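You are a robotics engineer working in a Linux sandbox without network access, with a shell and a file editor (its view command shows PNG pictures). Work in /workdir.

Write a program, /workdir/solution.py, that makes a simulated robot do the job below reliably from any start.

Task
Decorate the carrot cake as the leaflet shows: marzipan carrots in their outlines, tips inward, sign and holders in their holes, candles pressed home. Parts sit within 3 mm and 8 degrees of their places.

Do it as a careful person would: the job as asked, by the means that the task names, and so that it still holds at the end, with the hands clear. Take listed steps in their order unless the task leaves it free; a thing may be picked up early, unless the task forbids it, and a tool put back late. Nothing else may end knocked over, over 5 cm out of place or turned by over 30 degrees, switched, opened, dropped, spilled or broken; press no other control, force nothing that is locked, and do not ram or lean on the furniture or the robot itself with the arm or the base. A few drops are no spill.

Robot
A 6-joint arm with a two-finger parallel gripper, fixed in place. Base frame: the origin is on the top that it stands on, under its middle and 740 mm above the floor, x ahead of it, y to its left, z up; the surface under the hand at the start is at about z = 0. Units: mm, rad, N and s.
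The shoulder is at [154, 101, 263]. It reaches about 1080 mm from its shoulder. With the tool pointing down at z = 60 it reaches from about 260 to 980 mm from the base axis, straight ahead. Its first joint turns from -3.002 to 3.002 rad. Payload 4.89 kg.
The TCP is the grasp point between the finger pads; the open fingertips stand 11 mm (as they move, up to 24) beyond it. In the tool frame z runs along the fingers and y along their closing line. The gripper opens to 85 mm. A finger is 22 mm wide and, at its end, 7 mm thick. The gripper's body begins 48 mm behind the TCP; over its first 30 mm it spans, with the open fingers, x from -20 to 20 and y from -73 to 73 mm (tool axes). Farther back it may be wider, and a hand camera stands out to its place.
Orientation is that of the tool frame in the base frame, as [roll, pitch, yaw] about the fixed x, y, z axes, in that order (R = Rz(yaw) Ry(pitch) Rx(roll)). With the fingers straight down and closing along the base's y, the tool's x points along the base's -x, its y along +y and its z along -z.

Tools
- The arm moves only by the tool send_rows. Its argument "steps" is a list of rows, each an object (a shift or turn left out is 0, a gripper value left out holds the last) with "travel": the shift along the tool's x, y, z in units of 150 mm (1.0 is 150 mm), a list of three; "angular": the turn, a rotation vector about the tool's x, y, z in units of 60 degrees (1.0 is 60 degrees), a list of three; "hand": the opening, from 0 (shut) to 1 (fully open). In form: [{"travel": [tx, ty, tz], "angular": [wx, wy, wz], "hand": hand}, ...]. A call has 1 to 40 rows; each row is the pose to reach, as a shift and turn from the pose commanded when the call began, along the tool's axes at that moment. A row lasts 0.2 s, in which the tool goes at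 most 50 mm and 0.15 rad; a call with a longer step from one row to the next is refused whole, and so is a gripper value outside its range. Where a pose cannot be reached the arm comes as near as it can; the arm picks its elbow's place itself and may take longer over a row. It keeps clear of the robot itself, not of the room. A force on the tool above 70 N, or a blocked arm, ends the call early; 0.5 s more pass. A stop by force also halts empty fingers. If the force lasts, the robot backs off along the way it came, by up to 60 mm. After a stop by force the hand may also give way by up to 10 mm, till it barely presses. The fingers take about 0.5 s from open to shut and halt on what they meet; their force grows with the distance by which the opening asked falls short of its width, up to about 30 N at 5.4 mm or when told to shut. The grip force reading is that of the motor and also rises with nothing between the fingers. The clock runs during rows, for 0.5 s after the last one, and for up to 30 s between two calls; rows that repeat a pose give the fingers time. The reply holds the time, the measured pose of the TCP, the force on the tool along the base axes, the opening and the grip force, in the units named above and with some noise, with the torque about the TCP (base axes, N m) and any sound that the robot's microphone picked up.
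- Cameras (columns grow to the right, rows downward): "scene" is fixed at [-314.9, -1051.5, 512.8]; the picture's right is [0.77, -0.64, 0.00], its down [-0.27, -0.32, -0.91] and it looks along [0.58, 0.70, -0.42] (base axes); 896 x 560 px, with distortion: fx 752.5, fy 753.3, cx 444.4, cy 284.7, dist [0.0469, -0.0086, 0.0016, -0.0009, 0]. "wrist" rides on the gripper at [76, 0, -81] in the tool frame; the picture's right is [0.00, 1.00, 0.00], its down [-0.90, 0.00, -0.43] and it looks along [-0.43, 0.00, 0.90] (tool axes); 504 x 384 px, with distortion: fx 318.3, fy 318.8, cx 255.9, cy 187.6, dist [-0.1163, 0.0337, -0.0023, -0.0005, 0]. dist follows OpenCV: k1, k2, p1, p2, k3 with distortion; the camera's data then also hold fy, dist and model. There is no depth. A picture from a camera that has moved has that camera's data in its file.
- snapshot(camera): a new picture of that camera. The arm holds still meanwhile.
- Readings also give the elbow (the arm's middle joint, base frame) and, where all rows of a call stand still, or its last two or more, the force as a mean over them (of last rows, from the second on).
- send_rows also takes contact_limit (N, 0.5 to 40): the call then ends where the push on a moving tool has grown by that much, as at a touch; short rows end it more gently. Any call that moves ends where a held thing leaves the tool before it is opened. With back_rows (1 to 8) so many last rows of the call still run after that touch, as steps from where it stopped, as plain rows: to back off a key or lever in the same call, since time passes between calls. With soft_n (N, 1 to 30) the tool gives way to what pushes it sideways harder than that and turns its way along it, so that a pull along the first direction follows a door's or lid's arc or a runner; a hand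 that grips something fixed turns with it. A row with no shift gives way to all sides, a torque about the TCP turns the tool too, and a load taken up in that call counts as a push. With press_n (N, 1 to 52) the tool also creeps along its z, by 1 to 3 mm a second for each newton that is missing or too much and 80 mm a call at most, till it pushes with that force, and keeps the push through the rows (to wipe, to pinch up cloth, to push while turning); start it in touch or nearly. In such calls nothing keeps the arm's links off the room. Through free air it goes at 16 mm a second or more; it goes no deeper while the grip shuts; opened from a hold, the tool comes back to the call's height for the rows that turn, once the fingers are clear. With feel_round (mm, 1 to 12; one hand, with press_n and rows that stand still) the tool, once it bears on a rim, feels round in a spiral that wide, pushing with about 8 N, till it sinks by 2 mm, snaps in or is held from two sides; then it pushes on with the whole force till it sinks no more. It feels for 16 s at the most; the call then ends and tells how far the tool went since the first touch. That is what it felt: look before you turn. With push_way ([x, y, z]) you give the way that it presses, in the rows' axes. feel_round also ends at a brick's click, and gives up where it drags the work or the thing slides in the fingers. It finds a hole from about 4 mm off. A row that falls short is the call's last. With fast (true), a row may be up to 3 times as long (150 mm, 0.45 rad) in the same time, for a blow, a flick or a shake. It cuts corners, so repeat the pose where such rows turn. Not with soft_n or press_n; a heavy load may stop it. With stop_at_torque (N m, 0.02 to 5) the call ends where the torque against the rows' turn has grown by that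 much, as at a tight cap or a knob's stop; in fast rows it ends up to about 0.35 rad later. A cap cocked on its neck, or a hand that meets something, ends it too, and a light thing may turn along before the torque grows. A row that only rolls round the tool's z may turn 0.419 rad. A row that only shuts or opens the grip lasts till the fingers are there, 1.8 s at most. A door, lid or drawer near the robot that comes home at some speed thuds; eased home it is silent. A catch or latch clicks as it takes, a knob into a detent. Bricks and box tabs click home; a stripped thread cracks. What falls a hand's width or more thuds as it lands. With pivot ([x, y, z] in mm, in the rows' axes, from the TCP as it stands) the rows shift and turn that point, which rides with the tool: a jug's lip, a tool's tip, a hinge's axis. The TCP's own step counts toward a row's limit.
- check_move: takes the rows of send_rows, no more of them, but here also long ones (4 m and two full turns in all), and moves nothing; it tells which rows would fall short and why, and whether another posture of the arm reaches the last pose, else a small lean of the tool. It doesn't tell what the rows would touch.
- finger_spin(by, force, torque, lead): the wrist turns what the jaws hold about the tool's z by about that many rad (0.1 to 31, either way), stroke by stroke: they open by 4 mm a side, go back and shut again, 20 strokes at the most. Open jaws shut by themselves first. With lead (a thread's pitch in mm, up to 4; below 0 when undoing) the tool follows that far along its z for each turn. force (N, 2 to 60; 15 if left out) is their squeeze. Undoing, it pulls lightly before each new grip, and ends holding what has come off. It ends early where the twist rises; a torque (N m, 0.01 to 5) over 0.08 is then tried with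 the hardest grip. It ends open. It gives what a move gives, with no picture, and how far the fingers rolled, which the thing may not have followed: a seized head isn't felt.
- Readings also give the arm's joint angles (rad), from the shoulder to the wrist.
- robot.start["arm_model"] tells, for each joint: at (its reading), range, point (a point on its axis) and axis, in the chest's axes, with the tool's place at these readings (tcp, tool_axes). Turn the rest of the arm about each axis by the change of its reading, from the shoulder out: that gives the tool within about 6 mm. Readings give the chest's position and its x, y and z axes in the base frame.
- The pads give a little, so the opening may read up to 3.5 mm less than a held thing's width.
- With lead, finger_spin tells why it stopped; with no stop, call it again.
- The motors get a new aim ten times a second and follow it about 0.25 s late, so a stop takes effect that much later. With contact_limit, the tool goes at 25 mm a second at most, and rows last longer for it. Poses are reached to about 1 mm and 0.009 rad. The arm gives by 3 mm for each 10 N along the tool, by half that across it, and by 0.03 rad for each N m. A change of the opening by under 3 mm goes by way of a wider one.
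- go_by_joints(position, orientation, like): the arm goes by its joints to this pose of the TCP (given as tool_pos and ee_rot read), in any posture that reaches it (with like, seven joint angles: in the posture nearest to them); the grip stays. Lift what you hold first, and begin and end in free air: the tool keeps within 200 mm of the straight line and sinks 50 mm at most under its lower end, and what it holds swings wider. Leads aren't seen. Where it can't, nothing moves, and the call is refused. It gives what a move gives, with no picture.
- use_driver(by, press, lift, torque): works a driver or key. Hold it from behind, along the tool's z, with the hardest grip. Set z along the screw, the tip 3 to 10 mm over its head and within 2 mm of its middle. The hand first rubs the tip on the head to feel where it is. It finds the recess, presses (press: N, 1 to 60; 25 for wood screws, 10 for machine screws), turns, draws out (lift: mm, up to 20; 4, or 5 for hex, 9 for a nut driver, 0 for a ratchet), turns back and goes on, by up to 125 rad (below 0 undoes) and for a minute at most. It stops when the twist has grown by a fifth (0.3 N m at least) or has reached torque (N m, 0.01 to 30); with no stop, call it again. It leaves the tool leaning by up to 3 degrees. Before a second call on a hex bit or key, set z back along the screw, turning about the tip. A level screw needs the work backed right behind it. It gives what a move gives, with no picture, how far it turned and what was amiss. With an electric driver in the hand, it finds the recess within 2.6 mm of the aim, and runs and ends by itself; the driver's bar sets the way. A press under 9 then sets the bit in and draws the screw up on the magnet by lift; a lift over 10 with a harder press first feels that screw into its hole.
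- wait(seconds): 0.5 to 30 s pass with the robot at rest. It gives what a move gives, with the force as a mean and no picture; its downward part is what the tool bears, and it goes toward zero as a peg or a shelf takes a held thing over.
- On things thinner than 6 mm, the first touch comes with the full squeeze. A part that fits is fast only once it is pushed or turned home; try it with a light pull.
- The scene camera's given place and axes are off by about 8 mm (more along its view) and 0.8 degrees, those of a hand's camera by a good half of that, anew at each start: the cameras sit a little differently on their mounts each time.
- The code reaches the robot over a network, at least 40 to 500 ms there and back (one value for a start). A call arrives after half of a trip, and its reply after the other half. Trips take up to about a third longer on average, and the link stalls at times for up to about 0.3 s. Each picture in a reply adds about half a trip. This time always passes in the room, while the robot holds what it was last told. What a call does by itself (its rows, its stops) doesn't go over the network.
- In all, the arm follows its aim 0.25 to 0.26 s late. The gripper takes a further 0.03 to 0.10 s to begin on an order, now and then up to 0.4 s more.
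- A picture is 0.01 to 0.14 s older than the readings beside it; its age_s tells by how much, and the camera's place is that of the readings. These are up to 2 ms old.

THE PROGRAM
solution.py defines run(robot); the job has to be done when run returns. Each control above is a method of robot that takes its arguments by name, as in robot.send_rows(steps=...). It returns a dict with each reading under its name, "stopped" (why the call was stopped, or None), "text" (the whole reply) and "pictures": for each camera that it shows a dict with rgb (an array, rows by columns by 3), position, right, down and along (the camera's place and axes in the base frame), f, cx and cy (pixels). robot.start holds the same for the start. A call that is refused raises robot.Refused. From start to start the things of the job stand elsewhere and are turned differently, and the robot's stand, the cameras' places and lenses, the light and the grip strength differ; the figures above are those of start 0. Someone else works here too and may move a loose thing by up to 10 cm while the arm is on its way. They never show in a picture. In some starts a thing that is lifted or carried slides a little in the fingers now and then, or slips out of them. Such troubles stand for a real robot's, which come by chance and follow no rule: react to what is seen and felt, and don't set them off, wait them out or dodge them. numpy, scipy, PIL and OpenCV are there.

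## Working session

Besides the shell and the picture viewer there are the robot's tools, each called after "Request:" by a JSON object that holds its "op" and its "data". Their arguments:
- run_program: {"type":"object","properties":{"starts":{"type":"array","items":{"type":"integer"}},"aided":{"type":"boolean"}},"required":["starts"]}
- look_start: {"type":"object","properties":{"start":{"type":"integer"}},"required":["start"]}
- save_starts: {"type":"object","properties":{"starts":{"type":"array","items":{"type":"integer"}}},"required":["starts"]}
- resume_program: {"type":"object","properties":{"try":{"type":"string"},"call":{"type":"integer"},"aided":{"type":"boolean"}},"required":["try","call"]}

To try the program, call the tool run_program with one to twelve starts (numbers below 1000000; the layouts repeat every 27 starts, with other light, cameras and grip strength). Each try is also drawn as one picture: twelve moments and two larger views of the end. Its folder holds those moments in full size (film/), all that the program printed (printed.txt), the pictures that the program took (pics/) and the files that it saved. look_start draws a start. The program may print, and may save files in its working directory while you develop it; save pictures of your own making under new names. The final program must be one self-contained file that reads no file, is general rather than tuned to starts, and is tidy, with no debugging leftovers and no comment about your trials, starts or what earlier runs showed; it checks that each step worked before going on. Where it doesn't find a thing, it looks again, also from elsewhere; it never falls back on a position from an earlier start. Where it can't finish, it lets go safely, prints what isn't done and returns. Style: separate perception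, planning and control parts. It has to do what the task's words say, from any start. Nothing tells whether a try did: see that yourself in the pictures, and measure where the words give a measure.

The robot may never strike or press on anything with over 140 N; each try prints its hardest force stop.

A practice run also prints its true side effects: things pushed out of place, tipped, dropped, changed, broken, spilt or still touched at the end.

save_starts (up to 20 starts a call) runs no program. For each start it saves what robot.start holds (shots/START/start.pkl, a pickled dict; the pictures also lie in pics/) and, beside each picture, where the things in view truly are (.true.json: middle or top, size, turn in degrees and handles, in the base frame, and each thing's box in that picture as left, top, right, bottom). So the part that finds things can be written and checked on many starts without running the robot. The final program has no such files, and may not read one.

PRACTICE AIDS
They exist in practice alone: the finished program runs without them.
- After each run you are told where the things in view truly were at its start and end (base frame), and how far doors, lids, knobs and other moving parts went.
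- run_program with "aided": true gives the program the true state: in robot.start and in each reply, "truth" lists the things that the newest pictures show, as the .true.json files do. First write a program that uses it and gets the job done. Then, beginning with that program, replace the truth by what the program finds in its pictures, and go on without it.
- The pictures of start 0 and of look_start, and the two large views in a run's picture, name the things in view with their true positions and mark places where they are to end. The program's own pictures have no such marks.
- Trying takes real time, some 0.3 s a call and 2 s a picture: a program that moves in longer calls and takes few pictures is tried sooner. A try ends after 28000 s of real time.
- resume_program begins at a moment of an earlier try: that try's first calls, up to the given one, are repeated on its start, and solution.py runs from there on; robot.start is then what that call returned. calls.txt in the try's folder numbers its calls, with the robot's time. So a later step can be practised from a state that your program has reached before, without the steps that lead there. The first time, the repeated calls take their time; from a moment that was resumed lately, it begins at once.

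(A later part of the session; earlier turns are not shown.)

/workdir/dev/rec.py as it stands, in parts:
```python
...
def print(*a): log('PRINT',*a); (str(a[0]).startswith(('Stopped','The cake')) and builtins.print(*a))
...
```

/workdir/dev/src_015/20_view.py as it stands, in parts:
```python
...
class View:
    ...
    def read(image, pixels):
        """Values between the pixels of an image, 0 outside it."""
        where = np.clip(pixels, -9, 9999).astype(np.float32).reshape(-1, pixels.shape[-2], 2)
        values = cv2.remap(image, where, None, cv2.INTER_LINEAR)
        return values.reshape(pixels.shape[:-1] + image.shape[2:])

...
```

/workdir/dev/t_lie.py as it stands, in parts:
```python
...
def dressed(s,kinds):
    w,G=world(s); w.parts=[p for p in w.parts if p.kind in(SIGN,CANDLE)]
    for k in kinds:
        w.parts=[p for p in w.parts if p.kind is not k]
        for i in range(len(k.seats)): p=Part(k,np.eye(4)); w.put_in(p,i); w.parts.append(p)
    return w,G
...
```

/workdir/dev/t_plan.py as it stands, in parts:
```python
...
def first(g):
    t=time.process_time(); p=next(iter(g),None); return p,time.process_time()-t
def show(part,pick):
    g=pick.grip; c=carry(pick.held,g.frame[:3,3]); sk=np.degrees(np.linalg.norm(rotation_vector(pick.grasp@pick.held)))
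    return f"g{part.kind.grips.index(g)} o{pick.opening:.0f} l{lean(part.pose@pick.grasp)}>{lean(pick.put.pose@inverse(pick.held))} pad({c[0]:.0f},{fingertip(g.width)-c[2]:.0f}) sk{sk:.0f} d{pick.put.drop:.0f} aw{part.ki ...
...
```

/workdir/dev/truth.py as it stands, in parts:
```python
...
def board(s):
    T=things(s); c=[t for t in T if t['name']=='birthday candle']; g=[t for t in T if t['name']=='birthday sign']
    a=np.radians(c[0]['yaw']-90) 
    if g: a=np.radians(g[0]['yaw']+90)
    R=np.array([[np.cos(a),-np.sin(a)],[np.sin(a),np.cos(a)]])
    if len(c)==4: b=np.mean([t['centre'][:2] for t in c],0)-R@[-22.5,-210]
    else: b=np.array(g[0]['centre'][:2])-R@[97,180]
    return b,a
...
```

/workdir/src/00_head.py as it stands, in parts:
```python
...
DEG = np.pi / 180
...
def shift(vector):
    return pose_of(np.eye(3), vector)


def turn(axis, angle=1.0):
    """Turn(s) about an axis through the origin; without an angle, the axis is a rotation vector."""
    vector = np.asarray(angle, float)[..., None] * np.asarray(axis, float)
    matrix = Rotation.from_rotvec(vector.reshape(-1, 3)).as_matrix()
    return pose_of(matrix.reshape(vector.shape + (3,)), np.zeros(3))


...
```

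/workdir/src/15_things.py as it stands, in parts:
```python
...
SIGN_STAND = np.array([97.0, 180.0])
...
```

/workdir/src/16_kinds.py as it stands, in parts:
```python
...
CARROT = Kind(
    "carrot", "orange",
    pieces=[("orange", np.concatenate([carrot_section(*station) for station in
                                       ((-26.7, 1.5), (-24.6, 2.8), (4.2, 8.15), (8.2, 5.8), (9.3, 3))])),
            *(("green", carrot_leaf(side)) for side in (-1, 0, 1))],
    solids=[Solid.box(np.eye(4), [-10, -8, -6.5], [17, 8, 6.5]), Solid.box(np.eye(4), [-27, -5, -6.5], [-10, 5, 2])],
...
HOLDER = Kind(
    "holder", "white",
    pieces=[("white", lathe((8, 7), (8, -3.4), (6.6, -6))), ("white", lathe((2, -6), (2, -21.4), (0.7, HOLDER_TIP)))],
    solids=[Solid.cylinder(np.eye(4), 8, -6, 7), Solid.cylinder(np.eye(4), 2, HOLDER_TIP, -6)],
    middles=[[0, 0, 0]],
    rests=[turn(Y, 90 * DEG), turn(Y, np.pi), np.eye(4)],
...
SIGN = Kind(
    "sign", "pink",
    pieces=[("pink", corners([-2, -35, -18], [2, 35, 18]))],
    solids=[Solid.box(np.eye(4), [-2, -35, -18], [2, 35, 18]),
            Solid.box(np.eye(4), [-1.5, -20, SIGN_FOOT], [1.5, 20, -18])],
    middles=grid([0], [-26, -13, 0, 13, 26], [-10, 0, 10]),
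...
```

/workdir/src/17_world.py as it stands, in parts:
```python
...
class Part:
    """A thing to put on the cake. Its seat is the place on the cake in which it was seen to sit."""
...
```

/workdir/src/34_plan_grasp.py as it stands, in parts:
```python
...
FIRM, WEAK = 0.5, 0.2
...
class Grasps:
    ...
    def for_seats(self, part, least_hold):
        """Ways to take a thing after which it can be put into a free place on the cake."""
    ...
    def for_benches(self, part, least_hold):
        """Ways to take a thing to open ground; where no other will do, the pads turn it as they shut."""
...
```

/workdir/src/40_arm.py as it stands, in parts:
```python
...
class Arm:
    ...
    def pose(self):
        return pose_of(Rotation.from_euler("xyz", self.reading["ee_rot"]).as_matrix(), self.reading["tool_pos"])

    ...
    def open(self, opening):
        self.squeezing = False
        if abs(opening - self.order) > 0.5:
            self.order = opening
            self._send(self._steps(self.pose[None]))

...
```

```bash
cd /workdir && cat > dev/t_lie3.py <<'E'
exec(open('dev/t_lie.py').read().split('rng=')[0])
for s in map(int,sys.argv[1:]):
  for up in(1,-1):
    o=[]
    for yaw in(90,-90):
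        w,G=dressed(s,(CARROT,HOLDER)); w.parts=[p for p in w.parts if p.kind is not SIGN]
        part=Part(SIGN,w.board@shift([*SIGN_STAND,28])@turn(Z,yaw*up*DEG)@turn(Y,up*90*DEG)); w.parts.append(part)
        p,t=first(G.for_seats(part,FIRM)); o.append(show(part,p)[:24] if p else '-')
        p,t=first(G.for_benches(part,FIRM)); o.append('(%s)'%(show(part,p)[7:13] if p else '-'))
    print(s,'textup' if part.pose[2,0]<0 else 'textdown',*o,flush=True)
E
./py dev/t_lie3.py 0 3 8 > /tmp/a & ./py dev/t_lie3.py 12 14 19 > /tmp/b; wait; cat /tmp/a /tmp/b | cut -c1-170
```

```text
0 textup - (l14>0 ) g1 o85 l44>45 pad(-0,11) (l14>0 )
0 textdown - (l14>0 ) - (l14>0 )
3 textup - (l14>0 ) g1 o85 l44>45 pad(-4,11) (l14>0 )
3 textdown - (l15>0 ) - (l15>0 )
8 textup g1 o85 l30>59 pad(0,7) s (l14>0 ) g1 o85 l30>59 pad(0,7) s (l14>0 )
8 textdown - (l45>76) - (l44>76)
12 textup - (l14>0 ) g1 o85 l44>50 pad(-0,7)  (l14>0 )
12 textdown g1 o85 l30>54 pad(0,7) s (l45>76) g1 o85 l30>54 pad(0,7) s (l44>76)
14 textup g1 o85 l44>45 pad(-0,7)  (l14>0 ) g1 o85 l44>45 pad(-0,11) (l14>0 )
14 textdown - (l44>76) - (l45>76)
19 textup - (l14>0 ) - (l0>0 p)
19 textdown - (l0>0 p) - (l14>0 )
```

```bash
cd /workdir && ls && ls src dev && wc -l src/* && cat dev/build.py dev/rec.py dev/ev.sh
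```

```text
dev
pics
py
runs
shots
solution.py
src
start0
dev:
ba0.py
ba1.py
base0.py
base1.py
build.py
cal.pkl
carrot_fits.pkl
carrots.pkl
casts.pkl
crops.py
drop.py
e1.py
e2.py
e3.py
e4.py
e5.py
ed.py
ev.sh
ex1.py
ex2.py
ex3.py
ex4.py
ex5.py
ex6.py
fit_shape.py
held.pkl
ih.py
lay.py
lib.py
mk_carrots.py
mk_held.py
mont.py
probe.py
probe2.py
rec.py
rect0.py
shots.py
solution_012.py
src_015
stop_holder.py
stop_sign.py
survey.py
t.py
t34.py
t_26.py
t_board.py
t_c2.py
t_c3.py
t_cal.py
t_cast.py
t_dbg.py
t_dbg2.py
t_det.py
t_ex2.py
t_exam.py
t_fp.py
t_h2.py
t_h3.py
t_held.py
t_hold.py
t_lie.py
t_lie2.py
t_lie3.py
t_map.py
t_plan.py
t_pr2.py
t_prof.py
t_s1.py
t_seat.py
t_shade.py
t_shade2.py
t_shape.py
t_surv.py
t_why.py
truth.py
worlds.pkl

src:
00_head.py
10_hand.py
15_things.py
16_kinds.py
17_world.py
20_view.py
22_find.py
24_parts.py
30_plan_arm.py
32_plan_path.py
34_plan_grasp.py
40_arm.py
50_scout.py
60_hands.py
   174 src/00_head.py
    56 src/10_hand.py
    44 src/15_things.py
   160 src/16_kinds.py
    94 src/17_world.py
   204 src/20_view.py
   194 src/22_find.py
   240 src/24_parts.py
    75 src/30_plan_arm.py
   144 src/32_plan_path.py
   351 src/34_plan_grasp.py
    99 src/40_arm.py
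   301 src/50_scout.py
   298 src/60_hands.py
  2434 total
import glob,sys
src=''.join(open(f).read() for f in sorted(glob.glob('/workdir/src/*.py')))
for f in sys.argv[1:]: src+='\n\n'+open(f).read()
open('/workdir/solution.py','w').write(src)
compile(src,'solution.py','exec'); print(len(src.splitlines()),'lines')
import pickle,time,traceback,builtins
np.set_printoptions(suppress=True,linewidth=200,precision=1)
_f=open('log.txt','w')
def log(*a): _f.write(' '.join(map(str,a))+'\n'); _f.flush()
def print(*a): log('PRINT',*a); (str(a[0]).startswith(('Stopped','The cake')) and builtins.print(*a))
STOP_AT=None; MAX_REAL=4000; MAX_SHOTS=330; MAX_CPU=600
class Abort(Exception): pass
class Rec:
    """records calls"""
    def __init__(s,r): s.r=r; s.start=r.start; s.Refused=r.Refused; s.last=r.start; s.shots=[]; s.tag=''; s.truth=r.start.get('truth'); s.n=0; s.t0=time.time(); s.job=None
    def guard(s):
        if time.time()-s.t0>MAX_REAL or len(s.shots)>MAX_SHOTS or time.process_time()>MAX_CPU: raise Abort('too long')
    def _note(s,name,L,extra=''):
        s.guard()
        s.last=L; s.n+=1
        more=[l for l in L['text'].split('\n') if l.split(':')[0] not in('clock','tool_pos','ee_rot','force','ft_torque','opening','grasp_force','joint angles','elbow','chest position','chest axes',"joints allow a turn about the tool's z of")]
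        log(f"   #{s.n} t={L['clock']}",name,extra,L['tool_pos'],np.degrees(L['ee_rot']).round(),'F',L['force'],'o',L['opening'],L['grasp_force'],('STOP '+str(L['stopped'])) if L['stopped'] else '',more or '')
        return L
    def send_rows(s,steps,**k): return s._note('rows',s.r.send_rows(steps=steps,**k),f'{len(steps)} {k or ""}')
    def wait(s,**k): return s._note('wait',s.r.wait(**k))
    def check_move(s,**k):
        r=s.r.check_move(**k); s.n+=1
        if 'fall short' in r['text']: log(f'   #{s.n} check REFUSED',r['text'][:200])
        return r
    def snapshot(s,camera):
        s.guard()
        r=s.r.snapshot(camera=camera); s.truth=r.get('truth'); s.n+=1; w=s.job.world; pk=lambda p:p and (p.kind.name,p.pose.copy(),p.seat,p.sure)
        tag=[f.name for f in traceback.extract_stack() if f.name in('_find_board','_find_cake','_calibrate','search','examine','confirm','track_cake','inspect','seat','set_down','pinch')]
        s.shots.append(dict(tag='/'.join(tag),n=s.n,camera=camera,picture=r['pictures'][camera],truth=s.truth,reading={k:v for k,v in s.last.items() if k not in('pictures','truth')},
            board=w.board,cake=w.cake,parts=[pk(p) for p in w.parts],held=pk(w.held),mount=s.job.scout.mount,cast=s.job.scout.cast))
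        log(f'   #{s.n} snap',len(s.shots)-1,camera,s.shots[-1]['tag']); return r
    def save(s): pickle.dump(s.shots,open('shots.pkl','wb')); log('real',round(time.time()-s.t0),'cpu',round(time.process_time()),'shots',len(s.shots),'clock',s.last['clock'])
NAMES={'carrot':('marzipan carrot',[-5,0,0]),'holder':('candle holder',[0,0,-9.5]),'sign':('birthday sign',[0,0,-20]),'candle':('birthday candle',[0,0,0])}
def vs_truth(kind,pose):
    if not R.truth: return ''
    name,mid=NAMES[kind.name]; c=carry(pose,mid); T=[t for t in R.truth if t['name']==name]
    if not T: return 'truth none'
    t=min(T,key=lambda t:gap(t['centre'],c)); return f"err {c-t['centre']} ttilt {t['tilt']} tyaw {t['yaw']}"
def desc(kind,pose):
    ax=pose[:3,2 if kind.round else 0]
    return f"{kind.name} {pose[:3,3]} tilt {np.degrees(angle_between(pose[:3,2],Z)):.0f} {('textup' if pose[2,0]<-0.5 else 'textdown' if pose[2,0]>0.5 else '') if kind is SIGN else ''} yaw {np.degrees(np.arctan2(ax[1],ax[0])):.0f} {vs_truth(kind,pose)}"
def delta(a,b): E=inverse(a)@b; return f"{E[:3,3]} {np.degrees(rotation_vector(E))}"
def lean(T): return '%d%s'%(np.degrees(angle_between(T[:3,2],-Z)),'^' if T[2,0]>0.1 else 'v' if T[2,0]<-0.1 else '')
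def wrap(cls,name,after=None,before=None):
    f=getattr(cls,name)
    def g(self,*a,**k):
        if before: before(self,*a,**k)
        r=f(self,*a,**k)
        if after: after(self,r,*a,**k)
        return r
    setattr(cls,name,g)
def _bear(s,r,*a):
    log('BEARINGS mount',delta(CAMERA_MOUNT,s.mount),'cake',s.world.cake[:3,3],np.degrees(rotation_vector(s.world.cake)),'board',s.world.board[:2,3],[t for t in R.truth or [] if 'cake' in t['name']][:1] and [(t['centre'],t['yaw']) for t in R.truth if 'cake' in t['name']])
wrap(Scout,'get_bearings',_bear)
wrap(Scout,'examine',lambda s,r,p:log('EXAMINE',desc(p.kind,p.pose) if r else f'{p.kind.name} {p.position} GONE'))
wrap(Scout,'confirm',lambda s,r,p,v:log('CONFIRM',desc(p.kind,p.pose)))
wrap(Scout,'cake_stayed',lambda s,r,v:r or log('CAKE NOT CONFIRMED'))
wrap(World,'move_cake',before=lambda s,p:log('CAKE',delta(s.cake,p)))
def _take(s,r,part,pick,views):
    g=pick.grip; c=carry(pick.held,g.frame[:3,3]); sk=np.degrees(np.linalg.norm(rotation_vector(pick.grasp@pick.held)))
    if r: log('TOOK',part.kind.name,'grip',part.kind.grips.index(g),f'o{pick.opening:.0f}>{s.arm.opening:.1f}',lean(s.arm.pose),f'pad({c[0]:.0f},{fingertip(g.width)-c[2]:.0f})',f'skew{sk:.0f}'*int(sk>1),'bench'*int(pick.put.seat<0))
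    else: log('NOWAY')
wrap(Hands,'pinch',after=_take)
wrap(Hands,'shove',after=lambda s,r,part,sh:log('SHOVE',r,sh.way,lean(sh.start)))
wrap(Hands,'_hover',lambda s,r,g:log('HOVER',r.seat,'d%.0f'%r.drop,lean(s.arm.pose),'pt%.0f'%np.degrees(angle_between(r.pose[:3,2],Z))))
wrap(Hands,'_lower',lambda s,r,put,probe:log('LOWERED',r,probe if np.any(probe) else '',s.arm.heard))
def _inp(s,r,part,pose,score,views): log('  SEATED' if r else 'DOUBT',part.kind.name,part.seat,'%.2f'%score,delta(s.world.cake@part.kind.seats[part.seat],nearest_spin(part.kind,pose,s.world.cake)),vs_truth(part.kind,pose))
wrap(Scout,'_in_place',_inp)
wrap(Hands,'press',before=lambda s,seat:log('PRESS',seat))
def _adv(s,part,views):
    kind=part.kind
    log('ADVANCE',kind.name,'cpu',round(time.process_time()),'clock',R.last['clock'])
    if kind.name==STOP_AT: raise Abort('stop at')
wrap(Job,'_advance',before=_adv)
wrap(Scout,'find',before=lambda s,k,latest=False:log('FIND','!'*latest))
_run=run; _init=Job.__init__
def _ji(s,r): R.job=s; _init(s,r)
Job.__init__=_ji
def run(robot):
    global R
    R=Rec(robot)
    try: _run(R)
    except Abort as a: log('ABORT',a); builtins.print('ABORT',a)
    except Exception: log(traceback.format_exc()); builtins.print('CRASHED')
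    if R.job.world.cake is not None: log('FINALCAKE',R.job.world.cake.round(4).tolist())
    R.save()
#!/bin/bash
# ev.sh run [from] [count] [width]: events of a run, compact
grep -vE '^   #|SEATED|^CAKE \[|^CONFIRM|^FINALCAKE|^BEARINGS' /workdir/runs/$1/log.txt | sed -E 's/ +/ /g; s/\[ /\[/g; s/ \]/\]/g; s/Trying again: //; s/ttilt/tt/; s/tyaw/ty/; s/ADVANCE ([a-z]+) cpu ([0-9]+) clock ([0-9]+)[.0-9]*/c\2/; s/EXAMINE/EX/; s/LOWERED/LOW/; s/CAKE NOT CONFIRMED/CAKE?/' | cut -c1-150 | awk '/^(c[0-9]|TOOK|HOVER|LOW|EX|NOWAY|SHOVE|CAKE|PRESS)/{printf " | %s",$0; next}{printf "\n%s",$0}' | tail -n +${2:-1} | head -n ${3:-30} | cut -c1-${4:-260}; echo
```

```bash
cd /workdir && cat src/00_head.py src/10_hand.py src/15_things.py src/16_kinds.py src/17_world.py
```

```text
"""Decorates the carrot cake in the leaflet's order: carrots, holders, sign, candles.

The file has five parts: geometry, the shapes of things, perception, planning and control, and ends
with the job itself. Lengths are in mm, angles in rad, and a pose is a 4 x 4 matrix.
"""
import re
from contextlib import suppress
from dataclasses import dataclass, field, replace
from functools import cached_property, lru_cache
from itertools import chain, islice, product
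from typing import Callable

import cv2
import numpy as np
from scipy import ndimage
from scipy.spatial import ConvexHull, KDTree
from scipy.spatial.transform import Rotation

# ======================================================================================
# Geometry
# ======================================================================================

X, Y, Z = np.eye(3)
DEG = np.pi / 180


def unit(v):
    v = np.asarray(v, float)
    return v / np.maximum(np.linalg.norm(v, axis=-1, keepdims=True), 1e-9)


def dot(a, b):
    return np.sum(a * b, axis=-1)


def pose_of(rotation, position):
    """Pose(s) from rotation matrices and positions, which broadcast."""
    rotation, position = np.asarray(rotation, float), np.asarray(position, float)
    pose = np.zeros(np.broadcast_shapes(rotation.shape[:-2], position.shape[:-1]) + (4, 4))
    pose[..., :3, :3], pose[..., :3, 3], pose[..., 3, 3] = rotation, position, 1
    return pose


def shift(vector):
    return pose_of(np.eye(3), vector)


def turn(axis, angle=1.0):
    """Turn(s) about an axis through the origin; without an angle, the axis is a rotation vector."""
    vector = np.asarray(angle, float)[..., None] * np.asarray(axis, float)
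    matrix = Rotation.from_rotvec(vector.reshape(-1, 3)).as_matrix()
    return pose_of(matrix.reshape(vector.shape + (3,)), np.zeros(3))


def inverse(pose):
    rotation = np.swapaxes(pose[..., :3, :3], -1, -2)
    return pose_of(rotation, -(rotation @ pose[..., :3, 3:])[..., 0])


def carry(pose, points):
    """Points of a frame, given in the frame in which its pose is given."""
    points = np.asarray(points, float)
    if points.ndim == 1:
        return pose[..., :3, :3] @ points + pose[..., :3, 3]
    return points @ np.swapaxes(pose[..., :3, :3], -1, -2) + pose[..., None, :3, 3]


def nudged(pose, step):
    """The pose, shifted by step[:3] and turned by step[3:], both in its own axes."""
    return pose @ shift(step[:3]) @ turn(step[3:6])


def rotation_vector(pose):
    return Rotation.from_matrix(pose[..., :3, :3]).as_rotvec()


def angle_between(a, b):
    return np.arccos(np.clip(dot(unit(a), unit(b)), -1, 1))


def gap(a, b):
    return float(np.linalg.norm(np.asarray(a) - b))


def alike(a, b, distance, angle):
    """Whether poses are less than a distance and an angle apart."""
    trace = np.sum(a[..., :3, :3] * b[..., :3, :3], axis=(-1, -2))
    return (np.linalg.norm((a - b)[..., :3, 3], axis=-1) < distance) & (trace > 1 + 2 * np.cos(angle))


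def straight(start, goal, stride):
    """Poses from after the start to the goal, at most `stride` mm and 0.1 rad apart."""
    move = inverse(start) @ goal
    count = int(max(np.linalg.norm(move[:3, 3]) / stride, np.linalg.norm(rotation_vector(move)) / 0.1)) + 1
    shares = np.arange(1, count + 1)[:, None] / count
    return start @ shift(shares * move[:3, 3]) @ turn(shares * rotation_vector(move))


def frame_along(z_axis, position):
    """A pose with the given z axis and a level y axis."""
    z_axis = unit(z_axis)
    y_axis = unit(np.cross(Z, z_axis)) if abs(z_axis[2]) < 0.9999 else Y
    return pose_of(np.stack([np.cross(y_axis, z_axis), y_axis, z_axis], axis=1), position)


def grid(*axes):
    return np.array(list(product(*axes)), float)


def corners(low, high):
    return grid(*zip(low, high))


def circle(radius, height=0.0, count=24):
    angle = np.arange(count) * 2 * np.pi / count
    return np.stack([radius * np.cos(angle), radius * np.sin(angle), np.full(count, height)], axis=1)


def lathe(*stations):
    """Points on circles round z, one for each (radius, height)."""
    return np.concatenate([circle(radius, height) for radius, height in stations])


def beads(start, end, radius, count):
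    """A row of spheres (x, y, z, radius)."""
    return np.c_[np.linspace(start, end, count), np.full(count, float(radius))]


@dataclass
class Solid:
    """A box (three half sizes), or a cylinder round z (two); a tube has its wall's middle at `ring`."""

    pose: np.ndarray
    half: np.ndarray
    ring: float = 0.0

    @classmethod
    def box(cls, frame, low, high):
        return cls(frame @ shift(np.add(low, high) / 2), np.subtract(high, low) / 2)

    @classmethod
    def cylinder(cls, frame, radius, low, high, ring=0.0):
        return cls(frame @ shift([0, 0, (low + high) / 2]), np.array([radius, (high - low) / 2]), ring)

    def moved(self, frame):
        return Solid(frame @ self.pose, self.half, self.ring)

    def points(self):
        """A few points all over the surface."""
        if len(self.half) == 3:
            return carry(self.pose, grid(*[(-1, 0, 1)] * 3) * self.half)
        return carry(self.pose, np.concatenate([circle(self.half[0], end * self.half[1], 8) for end in (-1, 0, 1)]))

    def distance(self, points):
        """Signed distance of points from the surface."""
        local = self.pose[:3, :3].T @ points.reshape(-1, 3).T - (self.pose[:3, 3] @ self.pose[:3, :3])[:, None]
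        if len(self.half) == 2:
            local = np.stack([np.sqrt(local[0] ** 2 + local[1] ** 2) - self.ring, local[2]])
        over = np.abs(local) - self.half[:, None]
        outside = np.sqrt(np.sum(np.maximum(over, 0) ** 2, axis=0))
        return (outside + np.minimum(over.max(axis=0), 0)).reshape(points.shape[:-1])


def clearance(solids, clouds, most, radii=0.0):
    """How far each cloud of points (or of spheres) keeps from all solids, cut off at `most`."""
    flat = clouds.reshape(-1, *clouds.shape[-2:])
    middles = (flat[:, 0] + flat[:, -1] + flat[:, flat.shape[1] // 2]) / 3
    reach = np.max(np.linalg.norm(flat - middles[:, None], axis=-1) + radii, axis=-1)
    least = np.full(len(flat), float(most))
    for solid in solids:
        near = solid.distance(middles) - reach < least
        if near.any():
            least[near] = np.minimum(least[near], (solid.distance(flat[near]) - radii).min(axis=-1))
    return least.reshape(clouds.shape[:-2])

# ======================================================================================
# Shapes: the robot
# ======================================================================================

FULL_OPENING = 85.0
PAD_HALF_WIDTH = 11.0
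PAD_LENGTH = 37.5
CAMERA_MOUNT = shift([76.9, 0, -82.9]) @ turn(Y, -25.5 * DEG) @ turn(Z, 90 * DEG)
TOOL_DOWN = turn(Y, np.pi)
ROBOT_STAND = [Solid.box(np.eye(4), [-120, -220, 60], [160, 120, 100]),
               Solid.cylinder(np.eye(4), 125, 0, 60),
               Solid.cylinder(shift([60, 0, 0]), 76, 100, 330),
               Solid.cylinder(shift([-75, -180, 0]), 30, 100, 1200)]


def fingertip(opening):
    """How far the fingertips stand beyond the TCP."""
    return 23.9 - 57 + np.sqrt(57 ** 2 - (opening / 2 - 6.5) ** 2)


def both_fingers(points):
    return np.concatenate([points, points * np.r_[1, -1, np.ones(points.shape[1] - 2)]])


def finger_boxes(opening):
    """Pad, finger and knuckle on the tool's +y side, as (low, high) corners."""
    inner, tip = opening / 2, fingertip(opening)
    return [([-PAD_HALF_WIDTH, inner, tip - PAD_LENGTH], [PAD_HALF_WIDTH, inner + 7, tip]),
            ([-PAD_HALF_WIDTH, inner + 7, tip - PAD_LENGTH], [PAD_HALF_WIDTH, inner + 13.5, tip - 6]),
            ([-15, inner, tip - 58], [15, inner + 31, tip - PAD_LENGTH])]


@lru_cache(maxsize=None)
def finger_points(opening):
    """Points on the surface of both fingers; the tips' eight corners come first."""
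    inner, tip = opening / 2, fingertip(opening)
    across, edges = np.linspace(-PAD_HALF_WIDTH, PAD_HALF_WIDTH, 7), [-PAD_HALF_WIDTH, PAD_HALF_WIDTH]
    levels = tip - np.array([6, 11, 17, 23, 30, 37])
    rest = np.concatenate([grid(across[1:-1], [inner, inner + 7], [tip]),
                           grid(across[::2], [inner + 13.5], levels),
                           grid(edges, [inner, inner + 7], levels)])
    return np.concatenate([both_fingers(grid(edges, [inner, inner + 7], [tip])), both_fingers(rest)])


@lru_cache(maxsize=None)
def hand_spheres(opening):
    """Spheres that cover the hand behind its fingers, camera included."""
    inner, tip = opening / 2, fingertip(opening)
    knuckle, elbow = [inner + 24, tip - 48], [55 + 0.08 * opening, -67 - 0.22 * opening]
    side = [beads([x, inner + 8, tip - 45], [x, *knuckle], 9, 3) for x in (-8, 8)]
    side += [beads([x, *knuckle], [x, *elbow], 10, 5) for x in (-8, 8)]
    side += [beads([0, 12, -66], [0, 24, -84], 23, 2), beads([0, inner + 8, tip - 58], [0, 14, -75], 17, 2),
             beads([-42, 8, -91], [-42, 8, -108], 17, 2), beads([79, 7, -98], [58, 0, -113], 20, 2)]
    return np.concatenate([both_fingers(np.concatenate(side)), beads([0, 0, -118], [0, 0, -178], 42, 3)])



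# ======================================================================================
# Shapes: the board and the cake
# ======================================================================================

# The board's frame lies on the table under its middle, x toward the leaflet and y toward the paper.
BOARD_HALF = np.array([150.0, 235.0])
BOARD_TOP = 10.0
PAPER = np.array([[-131.0, 135.0], [49.0, 225.0]])
RACK_HOLES_X = (-105, -50, 5, 60)
CANDLE_RACK_Y = -210
SIGN_STAND = np.array([97.0, 180.0])
WORK_AREA = np.array([[-350.0, -450.0], [175.0, 430.0]])
CLUTTER_HEIGHT = 105.0


def furniture(board):
    """The board, its racks, the leaflet and the room behind it."""
    leaflet = board @ shift([163, 0, 0]) @ turn(Y, 27 * DEG)
    return [Solid.box(board, [*-BOARD_HALF, -20], [*BOARD_HALF, BOARD_TOP]),
            Solid.box(board, [-121, -165, 0], [76, -135, 31]),
            Solid.box(board, [-121, -225, 0], [76, -195, 22]),
            Solid.box(board, [82, 145, 0], [112, 215, 26]),
            Solid.box(leaflet, [0, -212, 0], [30, 212, 300]),
            Solid.box(board, [355, -1500, 0], [600, 1500, 1500]),
            Solid.box(board, [135, -1500, 620], [600, 1500, 1500])]


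# The cake's frame lies on its axis, level with the middle of its rings, x toward the sign's holes.
RING_LEVEL = 68.8
RING_RADIUS = 6.5
ICING_LEVEL = -2.0
OUTLINE_LEVEL = -0.3
HOLDER_HOLES = np.array([[38.18, 38.18, 0], [38.18, -38.18, 0], [-38.18, -38.18, 0], [-38.18, 38.18, 0]])
SIGN_HOLES = np.array([[64.0, 18, 0], [64.0, -18, 0]])
RINGS = np.concatenate([HOLDER_HOLES, SIGN_HOLES])
OUTLINE_HEADINGS = (90 * DEG, 180 * DEG, 270 * DEG)
OUTLINE = np.array([[18, 0], [20, 5], [52, 11.2], [70, 10.5], [70, -10.5], [52, -11.2], [20, -5]])
CAKE_SOLIDS = [Solid.cylinder(np.eye(4), 105, -RING_LEVEL, -54),
               Solid.cylinder(np.eye(4), 82, -RING_LEVEL, ICING_LEVEL),
               Solid.cylinder(np.eye(4), 4.5, ICING_LEVEL, 4.5, ring=77.5),
               *(Solid.cylinder(shift(ring), RING_RADIUS, ICING_LEVEL, 1) for ring in RINGS)]
TABLE = Solid.box(np.eye(4), [-2000, -2000, -100], [2000, 2000, 0])


# ======================================================================================
# Shapes: the decorations, each in a frame whose z is up when it sits on the cake
# ======================================================================================


@dataclass(eq=False)
class Grip:
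    """A way to pinch a thing: along a frame's y axis, touching it on a stretch of that frame's z axis."""

    frame: np.ndarray
    length: float
    width: float
    spins: dict             # the turns about that stretch (degrees) that will do, with their costs
    thickness: float = 0.0  # how wide a flat face the pads meet
    firmness: float = 1.0


@dataclass(eq=False)
class Kind:
    """A sort of decoration."""

    name: str
    colour: str             # the colour by which it is spotted
    pieces: list            # its convex pieces, as (colour, points on the surface)
    solids: list            # what the hand keeps clear of
    middles: list           # where its origin may be, seen from the middle of its patch of colour
    rests: list             # turns in which it can lie on a level surface
    leans: list             # turns in which it may lie against something
    grips: list             # ways to pinch it, best first
    seats: list             # its places in the cake's frame
    leeway: tuple           # how far (mm, degrees) it may seem to be off its seat
    depth: float            # how far it goes into its seat
    drops: dict             # heights above its seat at which it may be let go, with their costs
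    awkward: Callable       # how badly it will lie when let go, by the upward direction in its frame
    round: bool = False     # whether it is alike all round its z axis
    homes: tuple = ()       # the places in the board's frame at which it stands at first
    flips: tuple = ()       # turns that leave its outline as it is
    sticks: tuple = ()      # the ends of its thin parts, which tell those turns apart

    @cached_property
    def points(self):
        return np.concatenate([points for _, points in self.pieces])

    @cached_property
    def skin(self):
        return np.concatenate([solid.points() for solid in self.solids])

    @cached_property
    def shell(self):
        """Points all over its surface, about 3 mm apart."""
        corners_of = np.concatenate([points[ConvexHull(points).simplices] for _, points in self.pieces])
        points = np.linspace(corners_of, np.roll(corners_of, 1, axis=1), 30).reshape(-1, 3)
        return points[np.unique(np.round(points / 3), axis=0, return_index=True)[1]]

    @cached_property
    def halves(self):
        """The shell on either side of the origin, along the thing's length."""
        ahead = self.shell[:, np.ptp(self.shell, axis=0).argmax()] > -1
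        return [self.shell[ahead], self.shell[~ahead]]

    def height(self, up):
        """How high its origin is above a surface on which it lies with a direction of its frame upward."""
        return -(up @ self.points.T).min(axis=-1)


def carrot_section(x, radius):
    """A slice of the carrot, which is flattened underneath."""
    y, z, _ = circle(radius).T
    return np.c_[np.full(len(y), x), y, np.maximum(0.93 * z + 0.8 * radius, 0) - 6.5]


def carrot_leaf(side):
    root, end = np.array([8.5, 1.2 * side, -0.3]), np.array([15.5, 4.35 * side, 0.4])
    return carry(frame_along(end - root, root), lathe((1.6, 0), (1.6, gap(root, end))))


def carrot_awkwardness(up):
    """A carrot falls flat unless it is rolled too far; from a steep pitch it falls any way."""
    roll, pitch = np.arctan2(np.abs(up[..., 1]), up[..., 2]) / DEG, np.abs(angle_between(up, X) / DEG - 90)
    return np.where(roll < 34, roll / 25, 3 + roll / 30) + (pitch / 40) ** 2 + 2 * (pitch > 52)


def holder_awkwardness(up):
    """A holder falls on its side unless its cup is far down."""
    tilt = angle_between(up, Z) / DEG
    return np.abs(tilt - 90) / 30 + 4 * (tilt > 108)


def sign_awkwardness(up):
    """The sign is best taken up again if it falls with its lettering upward."""
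    tilt = angle_between(up, -X) / DEG
    return np.where(tilt < 70, tilt / 35, 8 + np.abs(tilt - 180) / 35)


ANY_SPIN = dict.fromkeys(range(0, 360, 15), 0.0)
FLAT_SPIN = {0: 0.0, 180: 0.0}

CARROT_MIDDLE = -5.0
CARROT_LEVEL = -0.5
CARROT = Kind(
    "carrot", "orange",
    pieces=[("orange", np.concatenate([carrot_section(*station) for station in
                                       ((-26.7, 1.5), (-24.6, 2.8), (4.2, 8.15), (8.2, 5.8), (9.3, 3))])),
            *(("green", carrot_leaf(side)) for side in (-1, 0, 1))],
    solids=[Solid.box(np.eye(4), [-10, -8, -6.5], [17, 8, 6.5]), Solid.box(np.eye(4), [-27, -5, -6.5], [-10, 5, 2])],
    middles=[[0, 0, 0], [4, 0, 0]],
    rests=[np.eye(4), turn(X, np.pi) @ turn(Y, 16 * DEG)],
    leans=[turn(X, angle * DEG) for angle in (-135, -110, -60, 60, 110, 135)],
    grips=[Grip(shift([2, 0, 0]) @ turn(Y, 90 * DEG), 10, 16,
                {spin + half: abs(spin) / 30 for spin in (-45, -30, -15, 0, 15, 30, 45) for half in (0, 180)}),
           Grip(shift([2, 0, 0]) @ turn(Y, 90 * DEG), 10, 14,
                {spin + half: abs(spin) / 20 for spin in (-24, -12, 0, 12, 24) for half in (90, 270)})],
    seats=[turn(Z, heading) @ shift([44 - CARROT_MIDDLE, 0, CARROT_LEVEL + 6.5]) for heading in OUTLINE_HEADINGS],
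    leeway=(2.0, 6), depth=0, drops={0: 0.0, 1.5: 1.0}, awkward=carrot_awkwardness)

HOLDER_TIP = -26.0
HOLDER = Kind(
    "holder", "white",
    pieces=[("white", lathe((8, 7), (8, -3.4), (6.6, -6))), ("white", lathe((2, -6), (2, -21.4), (0.7, HOLDER_TIP)))],
    solids=[Solid.cylinder(np.eye(4), 8, -6, 7), Solid.cylinder(np.eye(4), 2, HOLDER_TIP, -6)],
    middles=[[0, 0, 0]],
    rests=[turn(Y, 90 * DEG), turn(Y, np.pi), np.eye(4)],
    leans=[turn(Y, angle * DEG) for angle in (40, 65, 115, 140)],
    grips=[Grip(shift([0, 0, 1.5]), 11, 16, ANY_SPIN), Grip(shift([0, 0, -17]), 9, 4, ANY_SPIN),
           Grip(shift([0, 0, -9.5]) @ turn(Y, 90 * DEG) @ turn(Z, 90 * DEG), 3, 33, FLAT_SPIN, firmness=0.3)],
    seats=[shift(hole + 7.2 * Z) for hole in HOLDER_HOLES],
    leeway=(2.5, 12), depth=20, drops={0: 0.0, 3: 0.2, 6: 0.6}, awkward=holder_awkwardness, round=True)

SIGN_FOOT = -58.0
SIGN = Kind(
    "sign", "pink",
    pieces=[("pink", corners([-2, -35, -18], [2, 35, 18]))],
    solids=[Solid.box(np.eye(4), [-2, -35, -18], [2, 35, 18]),
            Solid.box(np.eye(4), [-1.5, -20, SIGN_FOOT], [1.5, 20, -18])],
    middles=grid([0], [-26, -13, 0, 13, 26], [-10, 0, 10]),
    rests=[turn(Y, 90 * DEG), turn(Y, -90 * DEG)],
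    leans=[turn(Y, 50 * DEG), turn(X, 35 * DEG) @ turn(Y, 90 * DEG)],
    grips=[Grip(shift([0, 0, 5]) @ turn(Z, 90 * DEG), 22, 4, FLAT_SPIN), Grip(np.eye(4), 12, 70, FLAT_SPIN, 4)],
    seats=[shift(SIGN_HOLES.mean(axis=0) + 33.2 * Z)],
    leeway=(3.5, 8), depth=26, drops={0: 0.0, 5: 0.5}, awkward=sign_awkwardness,
    homes=(shift([*SIGN_STAND, BOARD_TOP - SIGN_FOOT]),),
    flips=tuple(turn(axis, np.pi) for axis in (X, Y, Z)), sticks=tuple(([0, y, -22], [0, y, -52]) for y in (-18, 18)))

CANDLE_FOOT = -31.0
CANDLE = Kind(
    "candle", "blue",
    pieces=[("stripes", lathe((4, CANDLE_FOOT), (4, 27), (1.8, 31)))],
    solids=[Solid.cylinder(np.eye(4), 4, CANDLE_FOOT, 31), Solid.cylinder(np.eye(4), 0.6, 31, 37)],
    middles=grid([0], [0], np.arange(-28, 29, 7)),
    rests=[turn(Y, 90 * DEG), np.eye(4)],
    leans=[turn(Y, 75 * DEG), turn(Y, 105 * DEG)],
    grips=[Grip(shift([0, 0, height]), length, 8, ANY_SPIN) for height, length in ((14, 22), (0, 10), (-20, 10))],
    seats=[seat @ shift([0, 0, -2 - CANDLE_FOOT]) for seat in HOLDER.seats],
    leeway=(4.5, 9), depth=9, drops={0: 0.0}, awkward=lambda up: 5 * np.abs(up[..., 2]), round=True,
    homes=tuple(shift([x, CANDLE_RACK_Y, BOARD_TOP - CANDLE_FOOT]) for x in RACK_HOLES_X),
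    flips=(turn(Y, np.pi),), sticks=(([0, 0, 32.5], [0, 0, 36]),))

LEAFLET_ORDER = (CARROT, HOLDER, SIGN, CANDLE)


@dataclass(eq=False)
class Part:
    """A thing to put on the cake. Its seat is the place on the cake in which it was seen to sit."""

    kind: Kind
    pose: np.ndarray
    seat: int = None
    sure: bool = True
    failures: int = 0
    tried: tuple = ()       # the tool's poses in which it has been pinched or shoved

    @property
    def position(self):
        return self.pose[:3, 3]


@dataclass
class World:
    """What is known of the things on the table; the pose of the held one is in the tool's frame."""

    board: np.ndarray = None
    cake: np.ndarray = None
    parts: list = field(default_factory=list)
    held: Part = None

    def loose(self, kind):
        return [part for part in self.parts if part.kind is kind and part.seat is None]

    def seated(self, kind=None):
        return [part for part in self.parts if kind in (None, part.kind) and part.seat is not None]

    def lacking(self):
        """The kinds of the things that the cake still lacks, one by one in the leaflet's order."""
        return [kind for kind in LEAFLET_ORDER for _ in self.free_seats(kind)]

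    def move_cake(self, pose):
        for part in self.seated():
            part.pose = pose @ inverse(self.cake) @ part.pose
        self.cake = pose

    def free_seats(self, kind):
        return sorted(set(range(len(kind.seats))) - {part.seat for part in self.seated(kind)})

    def sockets(self, kind):
        """The poses in which a loose thing may stand in a hole."""
        seats = [self.cake @ kind.seats[seat] for seat in self.free_seats(kind) if kind.depth]
        return seats + [self.board @ home for home in kind.homes]

    def on_cake(self, part):
        return gap(part.position, self.cake[:3, 3]) < 85

    def put_in(self, part, seat):
        part.pose, part.seat, part.sure = self.cake @ part.kind.seats[seat], seat, True

    def fits_seat(self, kind, pose, seat, proud=2.5):
        """Whether a thing in a pose is in a place on the cake, standing out by `proud` mm at most."""
        off = inverse(self.cake @ kind.seats[seat]) @ pose
        turned = angle_between(off[:3, 2], Z) if kind.round else np.linalg.norm(rotation_vector(off))
        return np.hypot(*off[:2, 3]) < kind.leeway[0] and -4 < off[2, 3] < proud and turned < kind.leeway[1] * DEG

    def seat_under(self, part):
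        """The free hole in which a loose thing stands, if it does."""
        return next((seat for seat in self.free_seats(part.kind)
                     if part.kind.depth and self.fits_seat(part.kind, part.pose, seat, part.kind.depth - 3)), None)

    def fixtures(self):
        board = [] if self.board is None else furniture(self.board)
        cake = [] if self.cake is None else [solid.moved(self.cake) for solid in CAKE_SOLIDS]
        return [TABLE, *board, *cake]

    def solids(self, *without):
        parts = [part for part in self.parts if part not in without]
        return self.fixtures() + [solid.moved(part.pose) for part in parts for solid in part.kind.solids]

    def near(self, kind, point, reach):
        """The known parts of a kind within reach of a point, nearest first."""
        parts = [part for part in self.parts if part.kind is kind and gap(part.position, point) < reach]
        return sorted(parts, key=lambda part: gap(part.position, point))

    def in_sight(self, eyes, points, without=(), skip=2.0, margin=-0.3):
        """Whether the lines from points toward eyes are free, but for their first `skip` mm."""
        steps = skip + np.linspace(0, 11.5, 18)[:, None] ** 2
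        lines = points[..., None, :] + unit(eyes - points)[..., None, :] * steps
        unsure = [part for part in self.parts if not part.sure]
        return clearance(self.solids(*without, *unsure)[1:] + ROBOT_STAND, lines, margin + 1) > margin

    def ground(self, points):
        """The height of the table, board, racks or cake under or over points."""
        levels = np.arange(0, 90.0)
        columns = points[..., None, :] * [1, 1, 0] + levels[:, None] * Z
        inside = [solid.distance(columns) < 0.5 for solid in self.fixtures()]
        return np.max(levels * np.any(inside, axis=0), axis=-1)
```

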